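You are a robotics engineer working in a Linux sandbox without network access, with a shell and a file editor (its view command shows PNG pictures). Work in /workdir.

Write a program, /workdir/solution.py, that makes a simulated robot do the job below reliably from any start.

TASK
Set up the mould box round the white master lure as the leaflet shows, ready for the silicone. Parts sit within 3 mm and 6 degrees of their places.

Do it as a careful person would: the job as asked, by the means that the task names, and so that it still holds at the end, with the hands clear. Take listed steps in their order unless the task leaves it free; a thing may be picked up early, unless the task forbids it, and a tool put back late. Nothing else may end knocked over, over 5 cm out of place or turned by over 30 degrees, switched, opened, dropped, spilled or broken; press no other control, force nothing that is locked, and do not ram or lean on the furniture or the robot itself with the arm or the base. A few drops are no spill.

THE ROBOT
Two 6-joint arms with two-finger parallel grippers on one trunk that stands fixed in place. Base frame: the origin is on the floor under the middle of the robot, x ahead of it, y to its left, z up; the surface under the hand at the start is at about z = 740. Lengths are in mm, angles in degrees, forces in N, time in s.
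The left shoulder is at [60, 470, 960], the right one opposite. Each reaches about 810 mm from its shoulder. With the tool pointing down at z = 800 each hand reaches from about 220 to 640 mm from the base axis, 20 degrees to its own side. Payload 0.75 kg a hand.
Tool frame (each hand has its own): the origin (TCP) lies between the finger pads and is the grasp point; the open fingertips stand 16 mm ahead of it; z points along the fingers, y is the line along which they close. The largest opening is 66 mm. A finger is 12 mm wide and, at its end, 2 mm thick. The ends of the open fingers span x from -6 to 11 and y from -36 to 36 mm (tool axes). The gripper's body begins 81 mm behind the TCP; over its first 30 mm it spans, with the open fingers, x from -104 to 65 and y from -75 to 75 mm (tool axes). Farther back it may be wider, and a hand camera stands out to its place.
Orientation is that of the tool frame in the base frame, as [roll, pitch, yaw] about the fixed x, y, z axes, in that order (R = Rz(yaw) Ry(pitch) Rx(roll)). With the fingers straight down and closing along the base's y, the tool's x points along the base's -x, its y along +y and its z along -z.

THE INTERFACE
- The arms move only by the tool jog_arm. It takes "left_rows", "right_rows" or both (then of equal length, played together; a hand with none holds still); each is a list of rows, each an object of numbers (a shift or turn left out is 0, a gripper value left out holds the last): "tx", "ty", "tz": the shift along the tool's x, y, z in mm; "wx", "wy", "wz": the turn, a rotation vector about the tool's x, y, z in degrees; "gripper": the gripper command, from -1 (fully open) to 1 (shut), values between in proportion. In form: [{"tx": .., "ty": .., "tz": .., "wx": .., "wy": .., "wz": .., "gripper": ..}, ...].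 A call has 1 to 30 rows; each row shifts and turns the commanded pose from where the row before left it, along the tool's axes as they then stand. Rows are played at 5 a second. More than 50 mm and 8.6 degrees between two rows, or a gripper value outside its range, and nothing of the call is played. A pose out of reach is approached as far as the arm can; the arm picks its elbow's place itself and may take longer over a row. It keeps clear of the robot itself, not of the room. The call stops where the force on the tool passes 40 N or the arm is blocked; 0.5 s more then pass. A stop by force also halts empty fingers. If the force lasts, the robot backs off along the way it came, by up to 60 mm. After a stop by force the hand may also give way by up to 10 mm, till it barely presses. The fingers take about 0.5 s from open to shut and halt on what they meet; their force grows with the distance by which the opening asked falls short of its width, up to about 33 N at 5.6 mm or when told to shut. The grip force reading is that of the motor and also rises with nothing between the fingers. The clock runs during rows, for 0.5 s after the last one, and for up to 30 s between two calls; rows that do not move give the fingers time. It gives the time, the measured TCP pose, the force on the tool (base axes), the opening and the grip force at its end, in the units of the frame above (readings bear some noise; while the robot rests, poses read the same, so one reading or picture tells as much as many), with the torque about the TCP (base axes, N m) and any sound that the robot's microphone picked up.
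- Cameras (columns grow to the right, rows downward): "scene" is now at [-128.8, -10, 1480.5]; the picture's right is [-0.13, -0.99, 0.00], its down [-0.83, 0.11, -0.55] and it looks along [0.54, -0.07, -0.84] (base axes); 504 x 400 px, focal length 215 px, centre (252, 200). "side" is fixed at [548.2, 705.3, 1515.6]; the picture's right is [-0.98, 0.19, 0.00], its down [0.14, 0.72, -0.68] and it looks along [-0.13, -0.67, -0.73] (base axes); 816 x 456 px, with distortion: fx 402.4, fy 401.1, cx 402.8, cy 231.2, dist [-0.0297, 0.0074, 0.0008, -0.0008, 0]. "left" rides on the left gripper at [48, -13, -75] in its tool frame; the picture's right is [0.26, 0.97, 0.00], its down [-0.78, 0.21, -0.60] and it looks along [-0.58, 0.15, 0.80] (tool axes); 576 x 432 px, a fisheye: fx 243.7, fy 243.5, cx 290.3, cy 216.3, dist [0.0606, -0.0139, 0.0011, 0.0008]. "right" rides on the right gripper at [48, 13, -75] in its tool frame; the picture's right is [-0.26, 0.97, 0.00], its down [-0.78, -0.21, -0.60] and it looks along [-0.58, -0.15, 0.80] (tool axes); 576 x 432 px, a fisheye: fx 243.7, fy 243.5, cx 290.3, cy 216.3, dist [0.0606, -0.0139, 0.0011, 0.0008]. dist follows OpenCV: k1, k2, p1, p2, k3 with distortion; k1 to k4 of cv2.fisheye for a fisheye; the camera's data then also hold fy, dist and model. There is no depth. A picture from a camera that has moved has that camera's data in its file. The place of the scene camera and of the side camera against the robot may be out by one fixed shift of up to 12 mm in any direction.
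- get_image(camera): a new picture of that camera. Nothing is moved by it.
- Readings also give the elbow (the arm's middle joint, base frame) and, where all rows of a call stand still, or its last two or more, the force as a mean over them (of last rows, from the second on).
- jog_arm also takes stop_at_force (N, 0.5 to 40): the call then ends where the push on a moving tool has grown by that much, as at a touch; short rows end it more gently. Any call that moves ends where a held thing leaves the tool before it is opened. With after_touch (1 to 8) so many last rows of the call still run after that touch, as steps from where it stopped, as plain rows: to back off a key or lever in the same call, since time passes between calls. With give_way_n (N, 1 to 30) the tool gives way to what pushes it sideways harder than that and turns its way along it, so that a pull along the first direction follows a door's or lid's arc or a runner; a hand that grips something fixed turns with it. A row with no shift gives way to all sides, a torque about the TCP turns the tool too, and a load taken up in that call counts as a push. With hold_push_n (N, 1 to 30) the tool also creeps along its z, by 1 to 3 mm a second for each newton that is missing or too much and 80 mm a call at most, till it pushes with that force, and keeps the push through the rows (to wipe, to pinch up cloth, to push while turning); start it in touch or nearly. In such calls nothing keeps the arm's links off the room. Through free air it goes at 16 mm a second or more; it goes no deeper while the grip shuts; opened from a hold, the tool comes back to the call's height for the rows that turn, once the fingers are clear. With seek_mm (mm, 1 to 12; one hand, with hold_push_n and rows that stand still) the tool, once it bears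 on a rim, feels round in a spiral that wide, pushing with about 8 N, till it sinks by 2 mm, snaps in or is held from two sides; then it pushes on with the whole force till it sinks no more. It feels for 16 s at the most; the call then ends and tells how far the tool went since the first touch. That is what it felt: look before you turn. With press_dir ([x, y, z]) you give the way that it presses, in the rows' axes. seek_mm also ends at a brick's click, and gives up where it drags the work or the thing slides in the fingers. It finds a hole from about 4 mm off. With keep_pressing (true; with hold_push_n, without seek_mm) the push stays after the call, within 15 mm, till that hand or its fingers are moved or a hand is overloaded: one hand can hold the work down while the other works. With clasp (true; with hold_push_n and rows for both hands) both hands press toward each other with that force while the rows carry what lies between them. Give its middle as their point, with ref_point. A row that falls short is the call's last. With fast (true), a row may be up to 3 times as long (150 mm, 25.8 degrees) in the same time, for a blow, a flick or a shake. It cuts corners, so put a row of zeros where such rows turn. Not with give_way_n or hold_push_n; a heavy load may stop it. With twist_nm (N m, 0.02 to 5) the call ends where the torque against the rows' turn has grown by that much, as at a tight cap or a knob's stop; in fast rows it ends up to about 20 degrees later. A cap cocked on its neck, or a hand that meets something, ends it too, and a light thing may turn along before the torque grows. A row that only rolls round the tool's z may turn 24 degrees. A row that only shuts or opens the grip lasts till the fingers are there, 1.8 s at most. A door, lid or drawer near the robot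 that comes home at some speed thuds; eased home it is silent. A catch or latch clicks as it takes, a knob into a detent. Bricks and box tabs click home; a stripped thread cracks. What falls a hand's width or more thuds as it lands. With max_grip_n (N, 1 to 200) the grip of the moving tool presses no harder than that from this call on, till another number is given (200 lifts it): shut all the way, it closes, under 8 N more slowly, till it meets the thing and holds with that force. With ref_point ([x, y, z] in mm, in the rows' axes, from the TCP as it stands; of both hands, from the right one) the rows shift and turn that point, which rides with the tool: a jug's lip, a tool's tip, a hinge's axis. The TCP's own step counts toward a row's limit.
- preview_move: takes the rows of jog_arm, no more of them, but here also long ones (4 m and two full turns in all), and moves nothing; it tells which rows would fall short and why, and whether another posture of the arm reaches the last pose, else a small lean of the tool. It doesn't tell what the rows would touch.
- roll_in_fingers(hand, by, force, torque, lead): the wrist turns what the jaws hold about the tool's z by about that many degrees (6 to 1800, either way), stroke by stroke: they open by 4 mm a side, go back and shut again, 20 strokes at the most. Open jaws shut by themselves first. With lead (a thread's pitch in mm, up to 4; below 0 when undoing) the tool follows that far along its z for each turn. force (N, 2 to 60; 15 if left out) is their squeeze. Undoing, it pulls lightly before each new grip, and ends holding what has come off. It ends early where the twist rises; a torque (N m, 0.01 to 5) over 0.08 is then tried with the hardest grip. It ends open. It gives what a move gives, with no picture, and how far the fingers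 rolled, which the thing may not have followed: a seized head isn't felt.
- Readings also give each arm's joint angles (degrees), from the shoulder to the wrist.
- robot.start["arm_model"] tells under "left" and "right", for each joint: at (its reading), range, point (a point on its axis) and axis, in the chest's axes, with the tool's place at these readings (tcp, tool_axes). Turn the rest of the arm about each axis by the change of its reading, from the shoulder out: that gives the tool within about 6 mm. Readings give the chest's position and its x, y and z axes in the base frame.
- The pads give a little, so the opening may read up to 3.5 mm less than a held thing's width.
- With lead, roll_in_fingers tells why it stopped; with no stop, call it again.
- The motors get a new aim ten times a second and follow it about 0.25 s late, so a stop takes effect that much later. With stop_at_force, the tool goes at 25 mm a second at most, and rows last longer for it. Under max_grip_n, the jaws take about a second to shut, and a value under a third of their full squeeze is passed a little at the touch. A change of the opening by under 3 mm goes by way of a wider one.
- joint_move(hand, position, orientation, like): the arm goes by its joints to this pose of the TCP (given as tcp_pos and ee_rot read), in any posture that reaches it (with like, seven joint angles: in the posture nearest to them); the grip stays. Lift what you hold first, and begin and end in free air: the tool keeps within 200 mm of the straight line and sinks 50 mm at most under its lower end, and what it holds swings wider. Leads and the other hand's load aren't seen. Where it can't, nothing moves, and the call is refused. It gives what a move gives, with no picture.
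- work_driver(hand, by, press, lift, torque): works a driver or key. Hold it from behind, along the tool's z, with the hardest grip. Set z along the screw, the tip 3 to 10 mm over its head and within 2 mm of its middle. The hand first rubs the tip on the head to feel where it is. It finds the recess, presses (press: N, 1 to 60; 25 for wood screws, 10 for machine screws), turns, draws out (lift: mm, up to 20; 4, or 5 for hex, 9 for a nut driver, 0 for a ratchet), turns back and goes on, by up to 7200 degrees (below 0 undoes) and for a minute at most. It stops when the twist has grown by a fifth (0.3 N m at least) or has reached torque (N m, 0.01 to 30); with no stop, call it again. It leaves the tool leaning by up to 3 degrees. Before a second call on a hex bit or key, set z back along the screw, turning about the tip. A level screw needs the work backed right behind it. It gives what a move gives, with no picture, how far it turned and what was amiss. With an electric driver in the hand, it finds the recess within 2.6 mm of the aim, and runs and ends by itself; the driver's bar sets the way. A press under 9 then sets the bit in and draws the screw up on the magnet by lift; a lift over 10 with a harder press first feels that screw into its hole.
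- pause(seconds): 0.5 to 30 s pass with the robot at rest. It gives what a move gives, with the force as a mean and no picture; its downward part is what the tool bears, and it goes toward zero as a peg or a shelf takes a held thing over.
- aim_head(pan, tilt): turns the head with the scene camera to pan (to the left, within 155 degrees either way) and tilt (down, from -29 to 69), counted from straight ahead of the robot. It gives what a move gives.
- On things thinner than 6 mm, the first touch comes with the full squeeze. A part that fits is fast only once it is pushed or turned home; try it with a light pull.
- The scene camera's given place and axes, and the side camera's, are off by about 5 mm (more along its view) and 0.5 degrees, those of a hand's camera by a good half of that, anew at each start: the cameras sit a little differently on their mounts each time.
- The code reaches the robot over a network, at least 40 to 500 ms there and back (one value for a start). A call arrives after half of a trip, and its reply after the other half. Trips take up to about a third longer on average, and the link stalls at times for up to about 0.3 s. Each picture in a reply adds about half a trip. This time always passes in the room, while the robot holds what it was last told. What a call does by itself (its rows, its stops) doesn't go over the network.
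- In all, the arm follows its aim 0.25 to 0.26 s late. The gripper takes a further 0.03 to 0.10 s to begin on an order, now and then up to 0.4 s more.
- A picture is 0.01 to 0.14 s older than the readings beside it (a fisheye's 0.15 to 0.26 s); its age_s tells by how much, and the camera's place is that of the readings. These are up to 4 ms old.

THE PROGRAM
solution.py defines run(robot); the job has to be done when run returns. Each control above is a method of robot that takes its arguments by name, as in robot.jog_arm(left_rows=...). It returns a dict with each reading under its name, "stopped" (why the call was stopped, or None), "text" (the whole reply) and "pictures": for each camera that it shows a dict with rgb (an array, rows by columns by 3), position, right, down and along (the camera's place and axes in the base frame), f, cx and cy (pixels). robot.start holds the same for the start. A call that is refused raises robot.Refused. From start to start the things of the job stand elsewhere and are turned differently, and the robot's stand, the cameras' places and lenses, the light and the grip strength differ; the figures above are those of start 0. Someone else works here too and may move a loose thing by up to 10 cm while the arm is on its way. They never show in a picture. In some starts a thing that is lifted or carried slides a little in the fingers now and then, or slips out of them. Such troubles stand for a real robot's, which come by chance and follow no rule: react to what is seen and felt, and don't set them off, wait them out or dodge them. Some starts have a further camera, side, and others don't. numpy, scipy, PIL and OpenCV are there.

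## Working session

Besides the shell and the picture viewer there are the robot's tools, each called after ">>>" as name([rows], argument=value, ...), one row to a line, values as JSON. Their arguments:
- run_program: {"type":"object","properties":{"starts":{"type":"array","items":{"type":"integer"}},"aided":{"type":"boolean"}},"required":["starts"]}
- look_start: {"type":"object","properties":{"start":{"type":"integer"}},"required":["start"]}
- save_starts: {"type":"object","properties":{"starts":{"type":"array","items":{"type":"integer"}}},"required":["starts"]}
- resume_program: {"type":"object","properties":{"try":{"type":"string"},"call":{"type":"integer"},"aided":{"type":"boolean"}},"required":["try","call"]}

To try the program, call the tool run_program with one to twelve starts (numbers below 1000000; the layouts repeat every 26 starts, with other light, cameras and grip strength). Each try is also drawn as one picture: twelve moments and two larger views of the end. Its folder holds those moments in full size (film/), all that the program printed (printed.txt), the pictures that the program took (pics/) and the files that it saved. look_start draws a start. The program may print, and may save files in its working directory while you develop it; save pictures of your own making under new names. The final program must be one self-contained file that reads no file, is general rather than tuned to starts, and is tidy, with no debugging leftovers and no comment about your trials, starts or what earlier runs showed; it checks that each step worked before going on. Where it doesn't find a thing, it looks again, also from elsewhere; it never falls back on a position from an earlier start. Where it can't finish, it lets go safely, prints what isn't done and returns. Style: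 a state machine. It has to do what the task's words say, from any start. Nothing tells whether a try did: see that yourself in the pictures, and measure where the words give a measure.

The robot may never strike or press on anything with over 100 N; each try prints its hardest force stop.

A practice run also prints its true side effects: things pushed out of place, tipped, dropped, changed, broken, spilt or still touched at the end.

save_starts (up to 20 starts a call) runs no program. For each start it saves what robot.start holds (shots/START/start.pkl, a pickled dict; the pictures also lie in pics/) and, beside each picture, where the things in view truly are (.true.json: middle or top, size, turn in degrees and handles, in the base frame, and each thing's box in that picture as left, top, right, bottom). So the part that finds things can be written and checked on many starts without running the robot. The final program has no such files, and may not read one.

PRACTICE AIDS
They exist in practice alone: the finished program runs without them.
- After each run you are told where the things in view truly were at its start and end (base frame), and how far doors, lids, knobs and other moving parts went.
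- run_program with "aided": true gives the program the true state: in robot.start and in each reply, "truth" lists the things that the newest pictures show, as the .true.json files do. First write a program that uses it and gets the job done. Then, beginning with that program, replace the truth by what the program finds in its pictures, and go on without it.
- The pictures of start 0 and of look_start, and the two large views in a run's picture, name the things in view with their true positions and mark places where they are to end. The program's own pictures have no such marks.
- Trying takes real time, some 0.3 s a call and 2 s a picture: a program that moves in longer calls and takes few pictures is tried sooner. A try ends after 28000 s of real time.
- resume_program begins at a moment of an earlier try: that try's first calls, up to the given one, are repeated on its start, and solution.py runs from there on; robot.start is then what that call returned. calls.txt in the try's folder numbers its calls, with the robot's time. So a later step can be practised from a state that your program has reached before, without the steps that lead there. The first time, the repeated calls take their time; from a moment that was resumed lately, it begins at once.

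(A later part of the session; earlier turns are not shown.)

```bash
cd /workdir; ls runs | tail -9; grep -h "CHECK peg" runs/022_*/log.txt | grep -c "t180\|t90"; awk '/CHOOSE peg/{c++} c>=1' runs/022_start46/log.txt | grep -v "hover\|chamfer" | cut -c1-230 | head -120
```

```text
021_start76
022_start36
022_start38
022_start40
022_start43
022_start46
022_start79
022_start82
022_start86
2
 319.2 c170 CHOOSE peg [553.7 292.5 750.4] -> [-79.0  19.0] l tilt-35 o24[0 0 2]   cpu 71
 330.0 c173 APPROACH GRASP p55 0.96/49 [552.8 292.9 750.4] [549.0, 296.0, 750.0]
 340.8 c182 GRASP p57 hold [0.2 0.1 0.7 0.1 0.3 0.1] 0.88/33 0.88,0.96, o7.5 F 28.9
 345.6 c184   obs p58 [-3.2 21.6 42.7  0.3  1.2  0.0] 0.86/372 hold [ 0.3  0.1  0.8 -0.0  0.0 -0.0] 0.79/33 0.88,0.88, o7.5 TRUE [-1.8 20.8 44.0] t1
 348.1 c186   obs p59 [ 0.2  1.8 15.8 -0.0 -0.0 -0.0] 0.91/331 hold [0.3 0.2 0.6 0.1 0.2 0.1] 0.74/33 0.86,0.92, o7.5 TRUE [ 1.2  0.8 17.0] t0
 356.9 c191     sink  [ 1.1 -1.7  6.7 -0.4 -0.2 -0.0] F [-13.9, 15.3, 6.9]
 356.9 c192   obs p60 [ 1.1 -1.3  6.8 -0.5 -0.5 -0.0] 0.93/303 hold [ 0.3  0.0  0.8 -0.0  0.2  0.0] 0.86/31 0.89,0.99, o7.5 TRUE [ 2.2 -2.2  8.0] t1
 361.1 c194     sink  [ 2.2 -0.4  9.7 -0.2 -0.2 -0.0] F [-6.6, 7.1, 3.5]
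 361.1 c195   obs p61 [ 2.5 -0.0  9.6  0.0 -0.3  0.0] 0.91/319 hold [0.3 0.1 0.6 0.0 0.1 0.0] 0.88/33 0.89,1.00, o7.5 TRUE [ 3.2 -1.2 10.0] t2
 368.9 c199     sink  [ 0.7  0.1  7.6 -0.0 -0.1  0.0] F [1.0, -1.9, 5.0]
 368.9 c200   obs p62 [ 1.2 -0.4  6.8 -0.1  0.4 -0.0] 0.92/308 hold [ 0.3  0.1  0.6 -0.0  0.2 -0.0] 0.90/31 0.89,1.00, o7.5 TRUE [ 1.2 -0.2  8.0] t2
 378.4 c205     sink  [ 2.3 -3.4  6.2 -0.8 -0.6 -0.0] F [8.6, -10.7, 9.7]
 378.4 c206   obs p63 [ 1.4 -2.8  6.3 -0.4 -1.2  0.0] 0.93/299 hold [ 0.4  0.1  0.9  0.1 -0.2  0.1] 0.88/30 0.85,0.92, o7.5 TRUE [ 2.2 -2.2  8.0] t6
 383.5 c209     sink  [ 0.0 -1.2  4.2 -0.6  0.0  0.0] F [-7.0, 6.4, 3.4]
 383.5 c210   obs p64 [ 0.1 -1.6  4.0 -0.6 -0.1  0.0] 0.90/311 hold [ 0.4  0.2  0.9  0.1 -0.1  0.1] 0.85/29 0.79,0.72, o7.5 TRUE [ 0.2 -0.2  5.0] t7
 387.9 c213   judge peg True 0.85/30 [-0.3  0.8  0.1 -0.2  0.1 -0.0] [0.8 0.1] 0.87/410 TRUE [ 1.2 -0.2  0.0] t0
 399.5 c217   judge peg True 0.84/33 [-0.1  0.5  0.1 -0.3 -0.3 -0.0] [0.5 0.1] 0.94/290 TRUE [ 1.8 -0.3  0.0] t0
 399.5 c217 CHECK peg CHOOSE p66 0.84/33 TRUE [ 1.8 -0.3  0.0] t0
 399.5 c217 CHOOSE peg [481.2 237.7 759.4] -> [-79.0 -19.0] l tilt-25 o24[0 0 2]   cpu 77
 411.3 c221 APPROACH GRASP p67 1.00/50 [479.5 238.5 759.4] [476.0, 242.0, 759.0]
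 422.3 c230 GRASP p69 hold [ 0.4  0.1 -0.8  0.0 -0.5 -0.0] 0.99/32 0.99,0.96, o7.5 F 29.1
 428.0 c232   obs p70 [-3.7 -1.6 43.4 -0.1 -0.2 -0.0] 0.69/256 hold [ 0.5  0.2 -1.2  0.1 -0.2  0.1] 0.76/33 0.84,0.88, o7.5 TRUE [39.8  0.2  0.0] t0
 430.6 c234   obs p71 [ 1.1  0.7 16.7 -0.1 -0.1 -0.0] 0.67/231 hold [ 0.5  0.2 -1.3  0.1 -0.1  0.0] 0.76/33 0.84,0.83, o7.5 TRUE [ 2.8 22.2 17.0] t0
 434.3 c236     sink  [ 0.4 -0.9  7.9 -0.1 -0.1  0.0] F [1.9, -1.5, 4.1]
 434.3 c237   obs p72 [ 0.2  0.5  8.2 -0.0  0.0 -0.0] 0.66/221 hold [ 0.5  0.2 -1.3  0.1 -0.0  0.1] 0.72/33 0.75,0.79, o7.3 TRUE [ 2.8 20.2  9.0] t0
 440.3 c240     sink  [ 0.8 -1.3  8.3 -0.2 -0.3  0.0] F [-12.2, 15.0, 2.7]
 440.3 c241   obs p73 [ 1.4 -1.4  8.1 -0.3 -0.6  0.0] 0.71/203 hold [ 0.4  0.2 -1.3  0.2  0.0  0.1] 0.76/33 0.92,0.88, o7.5 TRUE [ 2.8 18.2  8.0] t0
 444.4 c243     sink  [ 1.2 -0.9  8.3 -0.1 -0.2  0.0] F [-4.7, 5.4, 3.1]
 444.4 c244   obs p74 [ 1.5 -0.7  8.2 -0.0 -0.2  0.0] 0.69/207 hold [ 0.4  0.2 -1.4  0.1 -0.0  0.1] 0.72/33 0.92,0.84, o7.5 TRUE [ 2.8 19.2  9.0] t0
 450.4 c247     sink  [ 1.1 -0.7  8.3 -0.1 -0.3  0.0] F [-11.7, 12.3, 3.2]
 450.4 c248   obs p75 [ 1.1 -0.9  8.1 -0.2 -0.3  0.0] 0.67/214 hold [ 0.4  0.2 -1.4  0.2  0.1  0.1] 0.72/33 0.84,0.84, o7.5 TRUE [ 2.8 19.2  8.0] t0
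 458.1 c252     sink  [-0.3 -1.1  8.3 -0.2 -0.1  0.0] F [-11.9, 13.3, 4.1]
 458.1 c253   obs p76 [-0.3 -1.1  8.1  0.3 -0.0 -0.0] 0.65/217 hold [ 0.5  0.3 -1.3  0.2 -0.2  0.1] 0.80/34 0.80,0.84, o7.5 TRUE [ 1.8 19.2  8.0] t0
 464.1 c256     sink  [ 2.0 -1.8  8.0 -0.3 -0.2  0.0] F [-11.2, 13.9, 3.0]
 464.1 c257   obs p77 [ 2.3 -1.7  8.1 -0.6 -0.3  0.0] 0.72/205 hold [ 0.5  0.2 -1.3  0.1  0.1  0.1] 0.68/33 0.76,0.81, o7.5 TRUE [ 3.8 18.2  9.0] t0
 468.0 c259     sink  [-0.3 -0.4  8.2  0.0 -0.2  0.0] F [-1.7, 2.8, 5.1]
 468.0 c260   obs p78 [-0.3 -0.2  8.0  0.2 -0.2 -0.0] 0.65/220 hold [ 0.5  0.3 -1.4  0.1 -0.1  0.1] 0.76/33 0.84,0.84, o7.5 TRUE [ 1.8 19.2  8.0] t0
 472.1 c262     sink  [ 0.6 -1.6  7.9 -0.3 -0.1  0.0] F [-8.0, 8.0, 5.9]
 472.1 c263   obs p79 [ 0.5 -1.4  8.1 -0.2 -0.2  0.0] 0.70/209 hold [ 0.5  0.2 -1.4  0.2 -0.1  0.1] 0.76/33 0.84,0.84, o7.5 TRUE [ 1.8 18.2  8.0] t0
 476.2 c265     sink  [ 1.7 -0.3  8.1 -0.2 -0.2  0.0] F [0.8, -1.2, 6.0]
 476.2 c266   obs p80 [ 1.7 -0.4  8.1 -0.3 -0.2  0.0] 0.67/218 hold [ 0.4  0.2 -1.4  0.2  0.1  0.1] 0.72/33 0.81,0.81, o7.5 TRUE [ 3.8 19.2  8.0] t0
 483.9 c270     sink  [-1.6 -0.3  8.2 -0.1 -0.2  0.0] F [-5.9, 7.3, 5.3]
 483.9 c271   obs p81 [-1.6 -0.1  8.0  0.2 -0.2 -0.0] 0.68/207 hold [ 0.5  0.3 -1.3  0.2 -0.1  0.1] 0.64/33 0.74,0.72, o7.5 TRUE [-0.2 20.2  8.0] t1
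 487.6 c273     sink  [ 1.4 -2.5  7.9 -0.6  0.1  0.0] F [-0.9, 2.0, 8.3]
 487.6 c274   obs p82 [ 1.4 -2.3  7.7 -0.2  0.1  0.0] 0.69/208 hold [ 0.6  0.4 -1.3  0.2 -0.4  0.1] 0.80/36 0.80,0.81, o7.5 TRUE [ 2.8 18.2  9.0] t3
 495.3 c278     sink  [ 1.1 -0.3  7.9 -0.4 -0.1  0.0] F [-2.0, 3.5, 5.4]
 495.3 c279   obs p83 [ 1.3 -0.2  7.8 -0.4 -0.2  0.0] 0.65/218 hold [ 0.5  0.3 -1.4  0.1 -0.3  0.1] 0.76/34 0.76,0.77, o7.5 TRUE [ 2.8 20.2  9.0] t3
 495.3 c279 SEAT SETBACK the peg would not go into its place p83
 500.8 c282 RECOVER CARRY p83
 507.4 c283 CARRY SET_DOWN l tilt-25 o18[0 0 1] [307.3 365.4 750.5] 
 507.4 c284     look p84 hold [ 0.3  0.1 -1.1  0.0 -0.5  0.0] 0.84/32 0.79,0.96, o7.5
 516.2 c289 SET_DOWN CHECK p84
 516.2 c290 CHECK peg CHOOSE p85 0.67/50 TRUE [ 3.5 22.1 -0.2] t0
 545.6 c299   judge peg False 0.00/69 [ 0.0  0.8 -0.5 -0.1 -0.0 -0.0] [ 0.8 -0.5] 0.76/500 TRUE [ 1.4 -0.2  0.0] t0
 545.6 c299 INSPECT CHOOSE p87
 545.6 c300   judge peg True 0.69/32 [ 0.0  0.9 -0.3 -0.1 -0.0 -0.0] [ 0.9 -0.3] 0.78/500 TRUE [ 1.4 -0.2  0.0] t0
 558.0 c303   judge peg True 0.78/32 [ 0.0  0.2  0.0 -0.1  0.0 -0.0] [0.2 0.0] 0.88/304 TRUE [ 1.8 -0.3  0.0] t0
 558.0 c303 CHECK peg CHOOSE p89 0.78/32 TRUE [ 1.8 -0.3  0.0] t0
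 558.0 c303 CHOOSE peg [308.4 365.0 750.4] -> [-79.0 -19.0] l tilt-25 o24[0 0 2]   cpu 95
 567.8 c306 APPROACH GRASP p90 0.74/50 [308.4 365.4 750.4] [305.0, 371.0, 750.0]
 578.9 c315 GRASP p92 hold [ 0.6  0.2 -1.0  0.0 -0.4  0.0] 0.92/33 0.92,0.96, o7.5 F 29.5
 585.4 c317   obs p93 [-4.6 21.0 40.7 -0.0  0.1  0.0] 0.90/251 hold [ 0.7  0.3 -1.5  0.2 -0.1  0.1] 0.79/34 0.84,0.83, o7.5 TRUE [39.2  0.0  0.0] t0
 585.4 c317 SEAT SETBACK the place is out of reach p93
 590.4 c320 RECOVER CARRY p93
 597.5 c321 CARRY SET_DOWN l tilt-25 o18[0 0 0] [396.9 241.8 759.5] 
 597.5 c322     look p94 hold [ 0.3  0.1 -1.1  0.1 -0.0  0.0] 0.85/31 0.87,0.78, o7.5
 606.5 c327 SET_DOWN CHECK p94
 606.5 c328 CHECK peg CHOOSE p95 0.57/49 TRUE [ 4.7  1.2 -0.2] t0
 633.9 c337   judge wedge False 0.38/93 [-4.5 -0.7 -0.5  0.1 -0.4 -0.4] [ 4.6 -0.4] 0.95/456 TRUE [-1.3 -0.2  0.5] t0
 633.9 c337 INSPECT CHOOSE p97
 633.9 c338   judge wedge True 0.00/0 [-0.0 -0.0 -0.0 -0.0 -0.0 -0.0] [ 0.0 -0.0] 0.93/471 TRUE [-1.3 -0.2  0.5] t0
 644.2 c341   judge wedge True 0.67/104 [-0.5  0.1 -0.1 -0.5 -1.1  0.1] [0.4 0.2] 0.94/497 TRUE [-1.3 -0.2  0.5] t0
 644.2 c341 CHECK wedge CHOOSE p99 0.67/104 TRUE [-1.3 -0.2  0.5] t0
 644.2 c341 CHOOSE peg [397.7 241.4 759.5] -> [-79.0 -19.0] l tilt25 o24[0 0 2]   cpu 104
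 655.2 c344 APPROACH GRASP p100 0.95/43 [398.4 241.9 759.3] [394.0, 246.0, 759.0]
 665.7 c353 GRASP p102 hold [ 0.0  0.1 -0.4 -0.3  0.5  0.1] 0.63/24 0.64,0.80, o7.5 F 29.0
 670.5 c355   obs p103 [-0.1 20.8 43.4  0.3  0.3  0.0] 0.81/405 hold [ 0.3  0.1 -0.4 -0.2  0.5  0.1] 0.67/24 0.60,0.78, o7.5 TRUE [39.2  0.0  0.0] t0
 670.5 c355 SEAT SETBACK the place is out of reach p103
 675.4 c358 RECOVER CARRY p103
 679.9 c359 CARRY SET_DOWN l tilt25 o18[0 0 2] [ 340.8 -137.4  750.5] 
 679.9 c360     look p104 hold [ 0.2  0.0 -0.3 -0.1  0.3  0.0] 0.65/24 0.67,0.77, o7.5
 688.5 c365 SET_DOWN CHECK p104
 688.5 c366 CHECK peg CHOOSE p105 0.73/45 TRUE [ 0.6  0.7 -0.1] t0
 706.8 c371 INSPECT CHOOSE p107
 706.8 c371 CHOOSE peg [286.1  42.2 750.4] -> [66.2 19.0] r tilt-5 o24[2 0 2]   cpu 110
 713.5 c373 APPROACH GRASP p108 0.88/39 [287.0  39.3 750.4] [282.0, 27.0, 750.0]
 724.3 c382 GRASP p110 hold [ 1.0  0.1  1.4 -0.1  0.5  0.0] 0.66/33 0.70,0.69, o7.5 F 29.3
 729.4 c384   obs p111 [ 2.9  0.1 45.3  0.2 -0.2 -0.0] 0.95/428 hold [ 0.7 -0.1  1.0 -0.0  0.8 -0.0] 0.46/32 0.52,0.59,0.63,0.63,0.46,0.59, o7.5 TRUE [ 1.9 -0.1 44.0] t2
 731.9 c386   obs p112 [ 0.4  1.3 17.7  0.3 -0.1 -0.0] 0.95/378 hold [ 0.8  0.5  1.2 -0.4  1.0  0.1] 0.69/33 0.70,0.76, o7.5 TRUE [-0.1  0.9 16.0] t2
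 740.9 c391     sink  [ 0.3  0.2  1.7  0.0  0.1 -0.0] F [-0.7, 0.5, 8.8]
 740.9 c392   obs p113 [ 0.5 -0.2  1.9 -0.4 -0.2  0.0] 0.94/333 hold [0.7 0.1 1.1 0.1 0.8 0.0] 0.64/20 0.61,0.67, o7.5 TRUE [-0.1 -0.1  0.0] t2
 744.9 c395   judge peg True 0.67/37 [ 0.7  0.4  0.1 -0.1  0.1 -0.0] [0.8 0.1] 0.94/429 TRUE [-0.1 -0.1  0.0] t0
 749.8 c398   judge peg True 1.00/37 [ 0.3  0.2  0.1  0.1  0.1 -0.0] [0.4 0.1] 0.85/472 TRUE [-0.1 -0.1  0.0] t0
 749.8 c398 CHECK peg CHOOSE p115 1.00/37 TRUE [-0.1 -0.1  0.0] t0
 749.8 c398 CHOOSE peg [293.4  34.2 750.5] -> [-79.0 -19.0] r tilt-0 o24[0 0 2]   cpu 114
 754.5 c400 APPROACH CHOOSE p116 0.72/18 [293.4  34.2 750.5] [335.0, -132.0, 750.0]
 821.0 c419 SEARCH CHOOSE p123
 821.0 c419 CHOOSE peg [ 341.6 -136.4  750.4] -> [ 66.2 -19.0] r tilt-0 o24[0 0 2]   cpu 134
 842.5 c422 APPROACH CHOOSE p124 0.78/29 [ 341.4 -118.2  750.5] [335.0, -132.0, 750.0]
 842.5 c422 CHOOSE peg [ 341.4 -118.2  750.5] -> [ 66.2 -19.0] r tilt0 o24[0 0 2]   cpu 141
 851.6 c424 APPROACH GRASP p125 0.85/49 [ 341.7 -117.8  750.4] [335.0, -132.0, 750.0]
 862.3 c433 GRASP p127 hold [-0.1  0.1 -0.4  0.2  0.1 -0.0] 0.69/28 0.73,0.74, o7.5 F 28.6
 866.0 c435   obs p128 [ 1.1  0.4 44.9  0.5  0.2 -0.0] 0.88/377 hold [ 0.1 -0.0 -0.6  0.2  0.3 -0.0] 0.59/27 0.59,0.64, o7.5 TRUE [37.9  0.4  0.0] t0
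 868.0 c437   obs p129 [ 0.2  0.1 17.4  0.2 -0.1 -0.0] 0.80/293 hold [ 0.2  0.0 -0.3  0.1  0.2 -0.0] 0.78/28 0.80,0.81, o7.5 TRUE [-1.1  0.4 18.0] t0
 873.2 c440     sink  [ 0.5  0.1 -0.1  0.1 -0.0 -0.0] F [-1.7, -0.7, 5.8]
 873.2 c441   obs p130 [ 0.6  0.1  0.2 -0.1  0.2 -0.0] 0.87/272 hold [-0.1  0.1 -0.4  0.1  0.3  0.0] 0.63/20 0.66,0.71, o7.5 TRUE [-1.1  0.4  0.0] t1
 877.1 c444   judge peg True 0.76/37 [ 0.6  0.0  0.1 -0.1  0.1 -0.0] [0.6 0.1] 0.86/308 TRUE [-1.1  0.4  0.0] t0
 881.8 c447   judge peg True 0.94/37 [ 0.1  0.0  0.2 -0.0 -0.2 -0.0] [0.2 0.2] 0.89/474 TRUE [-1.1  0.4  0.0] t0
 881.8 c447 CHECK peg CHOOSE p132 0.94/37 TRUE [-1.1  0.4  0.0] t0
 881.8 c447 CHOOSE SETBACK no way was found to move the peg p132
 890.5 c449 RECOVER CHOOSE p132
 897.9 c453 INSPECT CHOOSE p134
 956.0 c473 SEARCH CHOOSE p141
 956.0 c473 CHOOSE SETBACK no way was found to move the peg p141
 973.3 c475 RECOVER CHOOSE p141
 985.7 c480 INSPECT CHOOSE p143
1001.5 c486 SEARCH CHOOSE p146
1001.5 c486 CHOOSE peg [578.6 -13.4 744.4] -> [-79.0 -19.0] l tilt-33 o14[-2  0  2] SPOT [403.3  83.3 753.4]  cpu 187
1025.2 c489 APPROACH CHOOSE p147 0.38/49 [578.3 -43.2 750.5] [571.0, -40.0, 750.0]
1025.2 c489 CHOOSE peg [578.3 -43.2 750.5] -> [-79.0 -19.0] r tilt45 o24[ 0  0 -2] SPOT [385.0  93.1 753.4]  cpu 201
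```

```bash
cd /workdir && head -64 runs/022_start46/log.txt | grep -v "hover\|chamfer\|tuck" | cut -c1-330; cat tmp/sv.py; grep -h "CHECK peg" runs/022_*/log.txt | grep "t180\|t90"; grep -l "CHECK peg.*t\(180\|90\)" runs/022_*/log.txt
```

```text
  78.6 c39 SURVEY p17 26 sightings [-0.2  0.7 -1.0 -0.9  0.5  0.3  0.0 -6.7  1.2 -0.1 -0.1  0.0  0.0 -0.7  0.4 -0.1  0.1 -0.8  3.2 -2.4 -2.2 -0.2  6.5  0.1  0.3  0.3 -0.0 -0.0  0.7 -0.0] real 228 2
  78.6 c39    robot [0.0 0.0 0.0] 0.0
  78.6 c39    plate [ 483.9 -180.0  751.2] 90.6
  78.6 c39    parts board [465.5 157.4 749.0] 1.4
  78.6 c39    walls board [ 464.3 -442.9  749.0] 0.8
  78.6 c39    room [ 264.2 -754.5  740.0] 0.9
  78.6 c39    leaflet [ 647.3 -202.1  740.0] -0.1
  78.6 c39    short wall [ 449 -388  777] t0; short wall [ 450 -498  777] t0; long wall [ 514 -442  777] t0; long wall [ 579 -441  777] t0; bed [384 126 757] t0; lure [ 344 -183  749] t1; wedge [585 -77 750] t0; peg [554 292 750] t0; peg [481 238 759] t0; peg [286  42 750] t0; peg [293  34 750] t0; post [ 276 -358  771] t0; post
  78.6 c39 CHOOSE bed [383.6 126.4 756.8] -> [0.0 0.0] r tilt-30 o66[ 0  0 -1]   cpu 52
 115.2 c41 APPROACH CHOOSE p18 0.99/355 [381.3 146.8 755.3] [378.0, 131.0, 757.0]
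 115.2 c41 CHOOSE bed [381.3 146.8 755.3] -> [0.0 0.0] r tilt-30 o66[15  0 -1]   cpu 53
 118.1 c43 APPROACH GRASP p19 0.99/360 [381.5 147.3 755.4] [378.0, 131.0, 757.0]
 128.3 c51 GRASP p21 hold [ 0.4  0.0 -0.6  0.6  0.3 -0.4] 0.99/269 0.99,0.99, o57.7 F 29.2
 133.2 c53   obs p22 [-0.8 -5.5 42.8 -0.4  0.5 -0.2] 0.90/96 hold [ 0.5  0.0 -0.8  1.0  0.4 -0.1] 0.99/267 0.99,0.98, o57.7 TRUE [ -1.0 -24.0  43.0] t1
 135.7 c55   obs p23 [ 0.4 -3.2 11.0 -0.3  0.4 -0.4] 0.85/116 hold [ 0.7  0.0 -0.9  1.3  0.2 -0.0] 0.95/268 0.95,0.95, o57.7 TRUE [  0.0 -18.0  11.0] t1
 148.0 c64   judge bed False 0.95/371 [ 0.4  6.0  1.4 -1.0  0.5 -0.0] [5.9 3.2] 0.65/220 TRUE [  0.0 -11.0   2.0] t1
 151.1 c66   judge bed False 0.87/371 [ 0.6 -9.9  2.1 -1.2 -0.1 -0.0] [10.1  4.1] 0.97/276 TRUE [  0.0 -11.0   2.0] t1
 151.1 c66 CHECK SETBACK the bed does not sit in its place p25
 153.9 c68 RECOVER CHOOSE p25
 179.8 c76 INSPECT CHOOSE p27
 179.8 c76 CHOOSE bed [ 484.2 -168.6  770.3] -> [0.0 0.0] r tilt-1 o66[ 0  0 -1]   cpu 58
 183.5 c78 APPROACH GRASP p28 0.96/307 [ 483.6 -170.2  769.4] [476.0, -186.0, 770.0]
 192.8 c86 GRASP p30 hold [ 0.2  0.0 -0.2  0.2  0.2  0.1] 0.87/269 0.87,0.87, o57.7 F 29.0
 195.3 c88   obs p31 [-1.1  0.6 42.7  0.2  0.4 -0.3] 1.00/70 hold [ 0.2  0.0 -0.2  0.2  0.2  0.1] 0.94/269 0.94,0.94, o57.7 TRUE [-1.0  0.0 43.0] t1
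 197.7 c90   obs p32 [ 0.8 -0.6 10.3 -0.0 -0.1 -0.1] 0.99/90 hold [ 0.2  0.0 -0.2  0.2  0.2  0.1] 0.95/269 0.95,0.95, o57.7 TRUE [ 1.0 -1.0 10.0] t0
 209.5 c99   judge bed True 0.94/283 [ 0.5  0.1  0.1  0.0 -0.4  0.0] [0.5 0.3] 0.99/154 TRUE [0.0 0.0 0.0] t0
 209.5 c99 CHECK bed CHOOSE p33 0.94/283 TRUE [-0.2 -0.1  0.0] t0
 209.5 c99 CHOOSE lure [ 344.2 -183.3  749.2] -> [-9.5  2.0] r tilt1 o53[-25   0  -4]   cpu 60
 213.2 c101 APPROACH CHOOSE p34 0.94/158 [ 343.8 -163.2  748.2] [337.0, -178.0, 749.0]
 213.2 c101 CHOOSE lure [ 343.8 -163.2  748.2] -> [-9.5  2.0] r tilt-1 o53[-25   0  -4]   cpu 61
 215.9 c103 APPROACH GRASP p35 0.98/157 [ 344.0 -162.9  748.2] [337.0, -178.0, 749.0]
 226.6 c112 GRASP p37 hold [ 0.3 -0.1 -0.0  0.1 -0.0 -0.3] 0.80/136 0.81,0.81, o34.5 F 28.6
 234.0 c114   obs p38 [-2.0 -0.3 44.5  0.8  0.1 -0.6] 0.92/310 hold [ 0.7  0.3 -1.1  0.3  0.6 -0.1] 0.98/137 0.98,0.98, o34.5 TRUE [-2.1 -0.6 43.9] t2
 236.4 c116   obs p39 [-0.6  0.6 16.3 -0.3  0.3  0.1] 0.92/366 hold [ 0.8  0.2 -1.1  0.4  0.2 -0.1] 1.00/136 1.00,1.00, o34.5 TRUE [-0.1  0.4 15.9] t2
 242.9 c120     sink  [ 0.1  0.1  3.7 -0.1  0.1  0.1] F [-7.5, -5.8, 10.8]
 242.9 c121   obs p40 [-0.1 -0.1  3.8  0.0  0.1 -0.0] 0.92/363 hold [ 0.7  0.3 -1.2  0.5  0.4 -0.0] 1.00/137 1.00,1.00, o34.5 TRUE [-0.1  0.4  2.9] t2
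 247.1 c124   judge lure True 1.00/114 [-0.2 -0.2  0.3  0.7  1.4  0.1] [0.5 1.1] 0.90/500 TRUE [-0.1  0.4 -0.1] t2
 254.1 c127   judge lure True 1.00/90 [-0.1  0.1 -0.1 -0.1  0.3  0.0] [0.2 0.0] 0.96/500 TRUE [-0.1  0.4 -0.1] t2
 254.1 c127 CHECK lure CHOOSE p42 1.00/90 TRUE [-0.1  0.4 -0.1] t2
 254.1 c127 CHOOSE wedge [585.0 -77.1 749.9] -> [83.9  0.0] r tilt-20 o33[2 0 0]   cpu 64
 260.5 c129 APPROACH GRASP p43 0.69/104 [584.4 -77.7 749.6] [578.0, -96.0, 750.0]
 270.9 c138 GRASP p45 hold [ 1.8 -0.2 -3.0 -0.0  1.2 -1.0] 0.82/94 0.80,0.87, o15.0 F 29.2
 280.3 c140 CARRY SET_DOWN r tilt-19 o27[ 1  0 -3] [359.7 -84.5 749.5] 
 280.3 c141     look p46 hold [ 1.7 -0.2 -2.8 -0.2  1.1 -1.1] 0.91/94 0.90,0.89, o15.1
 288.9 c146 SET_DOWN CHECK p46
 288.9 c147 CHECK wedge CHOOSE p47 0.79/91 TRUE [0.9 1.9 0.8] t0
 288.9 c147 CHOOSE wedge [360.0 -84.0 749.5] -> [83.9  0.0] r tilt-0 o33[2 0 0]   cpu 67
 294.1 c150 APPROACH GRASP p48 0.73/119 [359.9 -84.3 748.9] [354.0, -99.0, 750.0]
 304.5 c159 GRASP p50 hold [-0.5  0.0 -0.2  0.0  0.6 -0.7] 0.69/105 0.80,0.82, o15.9 F 29.0
 308.5 c161   obs p51 [-0.5  1.2 43.5  0.6  0.2 -1.2] 0.89/345 hold [-0.1 -0.2 -0.4 -0.3  0.5  0.4] 0.70/106 0.71,0.69, o15.9 TRUE [-1.3  0.8 43.5] t1
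 310.6 c163   obs p52 [-0.1 -0.5 14.2 -0.1 -0.3  1.2] 0.88/309 hold [-0.0  0.2 -0.4 -0.1  0.5 -0.5] 0.60/105 0.71,0.68, o15.9 TRUE [-1.3 -0.2 14.5] t0
 315.2 c166     sink  [-1.2 -0.2  0.1 -0.1  0.3  0.2] F [-7.4, -2.6, 7.8]
"""replays the survey of a run from its logged views: sv.py RUN..."""
from ev import *
class Fake:
    def __init__(s,start): s.start=start; s.Refused=Setback
NAMES=dict(bed='parting bed',lure='master lure',wedge='sprue wedge',peg='brass key peg',post='grooved corner post')
def load_run(run):
    s=int(run.split('start')[1]); st=pickle.load(open(f'/workdir/shots/{s}/start.pkl','rb')); job=Job(Fake(st)); ev=events(run)
    k=[i for i,e in enumerate(ev) if e[0]=='scene'][0]; V=[mkview(e) for e in ev[:k] if e[0]=='view']
    for v in V: v.arm=job.arms[v.arm.hand=='right']; v.arm.place_view(v)
    T={}
    for v in V:
        for t in v.truth: T[t['name'],tuple(t['centre'])]=t
    return job,V,list(T.values())
def replay(run,parts=True,log=False):
    job,V,T=load_run(run); queue=list(V); nothing=lambda *a,**k:True
    for a in job.arms: a.settle=a.follow=nothing; a.look=lambda:(lambda v:v.arm.place_view(v))(queue.pop(0))
    class Out(Exception): pass
    job.look_at=lambda *a,**k:(lambda v:v.arm.place_view(v))(queue.pop(0) if queue else V[-1])
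    import lib
    if log:
        add=Calibration.add
        def add2(s,view,name,match): 
            d=gap(s.pose_of(name),match.pose); add(s,view,name,match); print('  p%d'%view.n,view.arm.hand,name,'%.2f/%d'%(match.score,match.count),d,s.values[15*s.arms.index(view.arm):][:6])
        Calibration.add=add2
    fp=lib.find_parts
    if not parts: lib.find_parts=lambda *a,**k:[]
    job.survey(); lib.find_parts=fp
    return job,V,T
def report(job,T):
    P=job.scene.pose_of('plate'); t=[t for t in T if 'plate' in t['name']][0]; yaw=wrap(2*(heading(P[:,0])-t['yaw']))/2
    A=pose(rz(heading(P[:,0])-yaw),t['centre'])@inv(pose(P[:3,:3],(*P[:2,3],751))); out=['plate %s %.1f'%((P[:2,3]-t['centre'][:2]).round(),yaw)]
    for k,name in NAMES.items():
        left=[t for t in T if t['name']==name]; w=[]
        for p in job.scene.parts_of(KINDS[k]):
            at=(A@p.pose)[:3,3]; t=min(left,key=lambda t:norm(at-t['centre']),default=None)
            if t and norm(at-t['centre'])<20:
                left.remove(t); e=norm(at-t['centre']); tl=angle(p.pose[:3,2],Z); dy=wrap(heading((A@p.pose)[:,0])-t['yaw'])
                if e>6 or abs(tl-t['tilt'])>7 or (k in('bed','lure','wedge') and abs(dy)>8): w.append('(e%.0f t%.0f/%d y%.0f)'%(e,tl,t['tilt'],dy))
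            else: w.append('FALSE@%d,%d'%tuple(at[:2]))
        w+=['MISS%s/%d'%(t['centre'],t['tilt']) for t in left]
        if w: out.append(k+' '+' '.join(w))
    return ' | '.join(out)
if __name__=='__main__':
    for run in [a for a in sys.argv[1:] if 'start' in a]:
        t0=time.time(); job,V,T=replay(run,'noparts' not in sys.argv,'log' in sys.argv); C=job.calibration
        r=np.array([norm(gap(C.pose_of(n),a.tool_at(q)@seen)[:3]) for a,q,n,seen,w in C.sightings])
        print(run,'%.0fs'%(time.time()-t0),len(V),'views',len(C.sightings),'res %.1f %.1f'%(np.median(r),r.max()),report(job,T)[:None if 'noparts' not in sys.argv else 24],flush=True)
1093.0 c511 CHECK peg CHOOSE p153 0.78/47 TRUE [ 5.8  1.5 -0.1] t90
1155.0 c534 CHECK peg CHOOSE p159 0.59/33 TRUE [ 4.7 21.5 -0.2] t180
runs/022_start46/log.txt
```

```bash
cd /workdir && cat parts/57_finder.py
```

```text
# ---------------------------------------------------------------- finding things

def table_tint(views):
    """The colour that a camera gives to the grey table."""
    points = np.array(list(itertools.product(range(300, 700, 12), range(-600, 460, 12), [TABLE])))
    tints = []
    for view in views:
        seen = view.colours(view.project(points[view.sees(points, grow=4)])[None])[0]
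        seen = seen[seen[:, 2] > np.percentile(seen[:, 2], 90) - .35]
        tints.append(np.median(seen[seen[:, 1] < np.percentile(seen[:, 1], 30) + .06], 0))
    return np.median(tints, 0)


def blurred(image, millimetres):
    return cv2.GaussianBlur(image, (0, 0), millimetres / Overhead.PITCH)


def paleness(red, yellow, light):
    around = cv2.morphologyEx(blurred(light, 2), cv2.MORPH_OPEN, np.ones((35, 35), np.uint8))
    return ramp(light - around, .06, .25) * ramp(-yellow, -.16, -.08)


def glint(red, yellow, light):
    detail = np.abs(light - blurred(light, 3))
    return ramp(blurred(detail * ramp(-yellow, -.3, -.15), 3), .01, .09)


STAINS = {
    'plate': lambda red, yellow, light: ramp(-red - yellow, .02, .14) * ramp(-light, 0, .3) * ramp(red - yellow, -.2, -.1),
    'wood': lambda red, yellow, light: ramp(yellow, .08, .17) * ramp(red, .04, .1),
    'bed': lambda red, yellow, light: ramp(yellow - red, .22, .36) * ramp(-red, .1, .2),
    'wedge': lambda red, yellow, light: ramp(red - .8 * yellow, .28, .5),
    'peg': lambda red, yellow, light: ramp(yellow - 1.5 * red, .1, .28) * ramp(yellow, .3, .55) * ramp(red, -.05, .05),
    'wall': lambda red, yellow, light: ramp(red, .3, .42) * ramp(yellow - .6 * red, -.05, .08) * ramp(red - .55 * yellow, 0, .1),
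    'print': lambda red, yellow, light: ramp(np.abs(light - blurred(light, 18)), .04, .16),
    'lure': paleness, 'post': glint}


class Overhead:
    """Views laid flat on a level plane, leaving out where they show the given things."""

    PITCH = 1.5

    def __init__(self, views, low, high, z, things=()):
        xs, ys = (np.arange(a, b, self.PITCH) for a, b in zip(low, high))
        self.points = np.stack(np.meshgrid(xs, ys, [z], indexing='ij'), -1)[:, :, 0]
        self.layers, coarse = [], self.points[1::3, 1::3]
        for view in views:
            sight = coarse - view.eye
            ground = view.eye + sight * (view.eye[2] - TABLE - 1) / (view.eye[2] - z)
            seen = view.sees(ground.reshape(-1, 3), things, 3).reshape(coarse.shape[:2])
            weight = seen * (view.eye[2] - z) / norm(sight, axis=-1) ** 3 * 1e5
            if weight.max() > .3:
                pixels = cv2.resize(view.project(coarse), None, fx=3, fy=3)[:len(xs), :len(ys)]
                weight = cv2.resize(weight, None, fx=3, fy=3)[:len(xs), :len(ys)]
                self.layers.append(((view.colours(pixels) - view.arm.tint).astype(np.float32), weight.astype(np.float32) ** 2))
        self.points = self.points[:3 * coarse.shape[0], :3 * coarse.shape[1]]

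    def stain(self, name):
        """How much each spot looks like the named stuff, the nearer views counting more."""
        total, weights = np.zeros((2, *self.points.shape[:2]), np.float32)
        for colours, weight in self.layers:
            total += weight * STAINS[name](*np.moveaxis(colours, -1, 0))
            weights += weight
        return total / (weights + .02)

    def peaks(self, name, outline, yaws, count, least, allowed=1):
        """The places and turns at which an outline best takes in the stain."""
        stain, size = self.stain(name), int(norm(outline, axis=1).max() / self.PITCH) + 10
        merit, best_yaw = np.zeros((2, *stain.shape), np.float32)
        for yaw in yaws:
            inside = np.zeros((2 * size + 1, 2 * size + 1), np.float32)
            cv2.fillPoly(inside, [np.round(outline @ rz(yaw)[1::-1, :2].T / self.PITCH + size).astype(np.int32)], 1)
            around = cv2.dilate(inside, np.ones((15, 15), np.uint8)) - inside
            fit = cv2.filter2D(stain, -1, inside / inside.sum() - .5 * around / around.sum(), borderType=cv2.BORDER_CONSTANT) * allowed
            best_yaw[fit > merit], merit = yaw, np.maximum(fit, merit)
        found = []
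        while len(found) < count and merit.max() > least:
            at = np.unravel_index(merit.argmax(), merit.shape)
            found.append(Match(pose(rz(best_yaw[at]), self.points[at]), score=merit[at]))
            near = np.abs(apply(inv(found[-1].pose), self.points)[..., :2]) < 1.3 * np.abs(outline).max(0) + 5
            merit[near.all(-1)] = 0
        return found


WORKSPACE = np.array([(225., -720), (870, 560)])


def rough_landmarks(views):
    """First guesses at the plate and the two boards."""
    overhead = Overhead(views, (270, -650), (720, 500), BOARD + 5)
    plates = overhead.peaks('plate', rectangle(135, 60), range(0, 180, 5), 1, .05)
    boards = overhead.peaks('wood', rectangle(145, 120), range(-40, 41, 4), 2, .3)
    if len(plates) + len(boards) < 3:
        raise Setback('the plate and the two boards were not all seen')
    walls = overhead.stain('wall')
    boards.sort(key=lambda board: walls[norm(overhead.points - board.pose[:3, 3], axis=-1) < 120].mean())
    return {name: pose(peak.pose[:3, :3], (*peak.pose[:2, 3], z)) for name, peak, z in zip(
        LANDMARKS, plates + boards, (TABLE + PLATE_TOP, BOARD, BOARD))}


def nearest_views(views, point, count, blockers=()):
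    seeing = [view for view in views if view.sees((point + np.r_[np.eye(3), -np.eye(3)] * 6), blockers).mean() > .6]
    return sorted(seeing, key=lambda view: norm(view.eye - point))[:count]


def merit(match):
    return match.score * match.count / (match.count + 15)


def best_match(shape, guesses, views, sigmas, blockers=(), finalists=3):
    """Fits a shape from each guess roughly, and the most promising of them exactly."""
    rough = [search(shape, T, views, upright_spread(T, sigmas), blockers, (1, .4), 400) for T in guesses]
    best = sorted(rough, key=lambda m: -m.score)[:finalists]
    return max((locate(shape, m.pose, views, upright_spread(m.pose, np.array(sigmas) * .5), blockers) for m in best), key=merit)


def find_surroundings(scene, views):
    """Adds the table with the wall at its right end, and the leaflet that stands behind the plate."""
    blockers = scene.things(['room', 'leaflet'])
    corners = [shift(x, y, TABLE) for x in range(220, 400, 50) for y in range(-770, -580, 50)]
    scene.fixtures['room'] = ROOM, best_match(ROOM, corners, views, (20, 20, 0, 0, 0, .7), blockers).pose
    behind = scene.pose_of('plate')[:2, 3] + np.array([(80, -450), (450, 450)])
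    for peak in Overhead(views, *behind, BOARD, blockers).peaks('print', rectangle(50, LEAFLET_HALF), range(-24, 25, 4), 1, .02):
        feet = [shift(0, 0, TABLE - BOARD) @ peak.pose @ shift(x, y, 0) for x in (-90, -70, -50) for y in (-25, 25)]
        facing = sorted(views, key=lambda view: -Edges(view, LEAFLET, feet[2]).count)[:6]
        scene.fixtures['leaflet'] = LEAFLET, best_match(LEAFLET, feet, facing, (10, 20, 0, 0, 0, 4), blockers, 4).pose


def find_plate(scene, views):
    """Looks for the plate all over the table."""
    for peak in Overhead(views, *WORKSPACE, BOARD + 10).peaks('plate', rectangle(135, 60), range(0, 180, 5), 1, .03):
        guesses = [pose(peak.pose[:3, :3] @ R, (*peak.pose[:2, 3], TABLE + PLATE_TOP)) for R in turns(2)]
        T = min(guesses, key=lambda T: angle(T[:3, 0], scene.pose_of('plate')[:3, 0]))
        scene.move('plate', best_match(PLATE, [T] * 4, views, (8, 8, 0, 0, 0, 3)).pose)


def follow_board(scene, name, view):
    """Brings a board and the parts on it up to date from a view; tells whether it was plainly seen."""
    shape, T = scene.fixtures[name]
    match = locate(shape, T, [view], upright_spread(T, (4, 4, .5, .2, .2, 1.5)), scene.things([name]), 3)
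    plain = match.score > .5 and match.count > 60
    if plain:
        scene.move(name, T @ step(gap(T, match.pose) * FLAT))
    return plain


Look = collections.namedtuple('Look', 'stain height outline yaws attitudes fallen', defaults=[()])
HALF_TURN = range(0, 180, 6)
LOOKS = {'bed': [Look('bed', 18, rectangle(100, 29), HALF_TURN, turns(2))],
         'lure': [Look('lure', 12, circle(1) * (72, 17), HALF_TURN, turns(2), BELLY_UP)],
         'wedge': [Look('wedge', 12, circle(11), [0], turns(12),
                        [R @ KINDS['wedge'].levelled(rx(s * 90)) for R in turns(10) for s in (1, -1)])],
         'peg': [Look('peg', 13, circle(5), [0], turns(1) + [R @ ry(90) for R in turns(10)])],
         'post': [Look('post', 58, circle(12), [0], turns(16)[:4]), Look('post', 17, rectangle(31, 11), HALF_TURN, [ry(90)])],
         'long wall': [Look('wall', 40, rectangle(97, 8), HALF_TURN, turns(1)), Look('wall', 8, rectangle(97, 25), HALF_TURN, [rx(90)])],
         'short wall': [Look('wall', 40, rectangle(26, 8), HALF_TURN, turns(1)), Look('wall', 8, rectangle(26, 25), HALF_TURN, [rx(90)])]}
LABEL = Shape([block((-141, -112), (-46, 46), (-9, 1))])


def rest_on(ground, kind, T):
    """The pose let down onto the ground and, where there is a step under it or beside it, also propped on that."""
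    points = kind.cloud @ T[:3, :3].T
    xy = np.vstack([points[:, :2] + margin * unit(points[:, :2]) for margin in (-2, 8)])
    floors = np.maximum(ground.floor(xy + T[:2, 3]), TABLE)
    ways = [(np.eye(3), np.median(floors[:len(points)]))]
    if np.ptp(floors) > 1:
        uphill = unit((floors - floors.mean()) @ xy)
        slope = min(1.3 * np.ptp(floors) / np.ptp(points[:, :2] @ uphill), .55)
        ways.append((turn_onto(Z, np.r_[-slope * uphill, 1]), floors.min()))
    return [pose(R @ T[:3, :3], (*T[:2, 3], z - (points @ R[2]).min())) for R, z in ways]


def fit_resting(scene, kind, guesses, views, doubt):
    """The best fit of a part that rests near one of the guessed poses."""
    blockers = scene.things()
    ground = Obstacles(blockers)
    rested = [way for T in guesses for way in rest_on(ground, kind, T)]
    views = nearest_views(views, rested[0][:3, 3] + 3 * Z, 4, blockers)
    if not views:
        return Match(guesses[0])
    turn, lean = min(12, 80 * doubt / kind.shape.radius), .5 if len(rested) == len(guesses) else 4
    T = best_match(kind.shape, rested, views, (doubt, doubt, min(lean, 2.5), lean, lean, turn), blockers).pose
    flat, *leaning = rest_on(ground, kind, pose(kind.levelled(T[:3, :3]), T[:3, 3]))
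    lean = 2 if kind.name == 'lure' else .3
    match = locate(kind.shape, flat, views, upright_spread(flat, (2, 2, .6, lean, lean, 3)), blockers)
    tilted = [locate(kind.shape, T, views, upright_spread(T, (2, 2, 2, 5, 5, 3)), blockers) for T in [T, *leaning] * len(leaning)]
    return max([match] + [other for other in tilted if merit(other) > merit(match) + .05], key=merit)


def refit(scene, part, views, doubt):
    """A closer fit of a part that is already known; a lying post may also prove to lean on a corner."""
    kind, blockers = part.kind, scene.things([part])
    ground = Obstacles(blockers)
    level = rest_on(ground, kind, pose(kind.levelled(part.pose[:3, :3]), part.pose[:3, 3]))[0]
    off = gap(part.pose, level)
    T = level if not part.on and norm(off[:3]) < 3.5 and norm(off[3:]) < 2 else part.pose
    lean = 2.5 if norm(off[3:]) > 2 or kind.name == 'lure' else .5
    sigmas = (doubt, doubt, .8, lean, lean, min(8, 60 * doubt / kind.shape.radius))
    near = locate(kind.shape, T, views, upright_spread(T, sigmas), blockers, 3)
    around = [shift(x, y, 0) @ near.pose for radius in (1.5, 3) for x, y in circle(radius * doubt, count=int(4 * radius))]
    rivals = [best_match(kind.shape, around, views, sigmas, blockers, 4)]
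    if kind.name == 'post' and abs(T[2, 2]) < .5 and near.score < .7:
        rolled = [rest_on(ground, kind, level @ pose(rz(roll), along * Z))[0] for roll in (22, 45, 68) for along in (-5, 0, 5)]
        rivals += [locate(kind.shape, R, views, spread_about(R, R, (2, 2, 2.5, 2, 2, 5)), blockers, 3) for R in rolled]
    return max([near] + [rival for rival in rivals if merit(rival) > merit(near) + .05], key=merit)


def candidates(scene, kind, look, views, count, on_plate):
    """Where the pictures have a part's colour and outline, on the table or else on the plate."""
    if on_plate:
        corners = apply(scene.pose_of('plate'), PLATE.corners)[:, :2]
        known = [(part.kind.shape, part.pose) for part in scene.parts if LOOKS[part.kind.name][0].stain == look.stain]
        overhead = Overhead(views, corners.min(0) - 60, corners.max(0) + 60, TABLE + 2 * PLATE_TOP + 6 + look.height, known)
        return overhead.peaks(look.stain, look.outline, look.yaws, count, .08)
    known = scene.things(['room', *LANDMARKS] + [part for part in scene.parts if part.kind.wall and look.stain == 'post'])
    if look.stain in ('lure', 'post'):
        known += [scene.fixtures['plate']] + [(LABEL, scene.pose_of(name)) for name in ('parts board', 'walls board')]
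    overhead = Overhead(views, *WORKSPACE, TABLE + look.height, known)
    floors = Obstacles([scene.fixtures['room']]).floor(overhead.points.reshape(-1, 3))
    on_table = (floors.round() == TABLE).reshape(overhead.points.shape[:2]).astype(np.uint8)
    return overhead.peaks(look.stain, look.outline, look.yaws, count, .08, cv2.erode(on_table, np.ones((9, 9), np.uint8)))


def find_parts(scene, kind, views, count, on_plate=(False,)):
    """Matches for up to so many parts of a kind that the scene does not hold yet, the best first."""
    matches = []
    for look, where in itertools.product(LOOKS[kind.name], on_plate):
        for peak in candidates(scene, kind, look, views, count + 2, where):
            for attitudes, trust in ((look.attitudes, 1), (look.fallen, 1 if kind in scene.dropped else .8)):
                if attitudes:
                    matches.append(fit_resting(scene, kind, [peak.pose @ pose(R) for R in attitudes], views, 4))
                    matches[-1].score *= trust * min(1, .5 + 1.5 * peak.score)
    found, known = [], [(kind.shape, part.pose) for part in scene.parts if part.kind is kind]
    for match in sorted(matches, key=lambda m: -m.score):
        taken = known + [(kind.shape, other.pose) for other in found]
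        if match.score > .42 and not (taken and Obstacles(taken).distance(apply(match.pose, kind.cloud * .6)).min() < 0):
            found.append(match)
    return found[:count]


def relocate(scene, part, views, doubt):
    """A closer fit of a known part; where that is poor, the part is sought afresh round its place, in any attitude."""
    match = refit(scene, part, views, doubt)
    if match.score < .7:
        rest = copy.copy(scene)
        rest.parts = [other for other in scene.parts if other is not part]
        for other in find_parts(rest, part.kind, views, 2, (False, True)):
            if norm(other.pose[:3, 3] - part.pose[:3, 3]) < 60 and merit(other) > merit(match) + .08:
                if part.kind.name == 'peg' and other.pose[:3, 2] @ part.pose[:3, 2] < 0:
                    other.pose = other.pose @ pose(rx(180))
                part.tumbled = part.tumbled or other.pose[2, 2] < .5
                return other
    return match


def brass_agrees(T, view, bed, blockers):
    """Whether a view shows brass at the head of a peg that stands at T, and none on the green bed round it."""
    def colours(points):
        return (view.colours(view.project(points)[None])[0] - view.arm.tint).T

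    grid = np.array([(x, y, 0) for x, y in itertools.product(range(-20, 21), repeat=2) if np.hypot(x, y) < 20])
    head, ground = apply(T, grid[::5] / 6.5 + 10 * Z), apply(T, grid - 1.6 * Z)
    on_bed = (np.abs(apply(inv(bed), ground)[:, :2]) < (90, 27)).all(1)
    red, yellow, _ = colours(ground)
    beside = ramp(red, -.15, -.05) * ramp(yellow, .25, .45) * on_bed * view.sees(ground, [*blockers, (PEG, T)], 1.5)
    green = ramp(-colours(head)[0], .02, .12) * view.sees(head, blockers, .5)
    return green.mean() < .4 and beside.sum() < 18


def chamfer_evidence(T, view):
    """From a view down on a peg: above zero if its end face is the small one within the chamfer, below zero if it is the plain one."""
    radii, middles = np.arange(.5, 4.1, .1), np.array(list(itertools.product(np.arange(-1.6, 1.7, .2), repeat=2)))
    rings = middles[:, None, None] + radii[:, None, None] * circle(1, count=32)
    pixels = view.project(apply(T, np.insert(rings, 2, 10.6, -1)))
    tone = sample(view.tone, pixels.reshape(len(middles), -1, 2)).reshape(*rings.shape[:3], 3)
    outward = np.abs(tone[:, 4:] - tone[:, :-4]).mean(-1) / .4
    around = np.abs(np.roll(tone, 1, 2) - np.roll(tone, -1, 2)).mean(-1)[:, 2:-2] / (np.pi / 8)
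    roundest = (outward * radii[2:-2, None] - around).sum((1, 2)).argmax()
    inner, outer = np.interp((2.2, 3.3), radii[2:-2], np.median(outward[roundest], 1))
    return inner - .3 * outer
```

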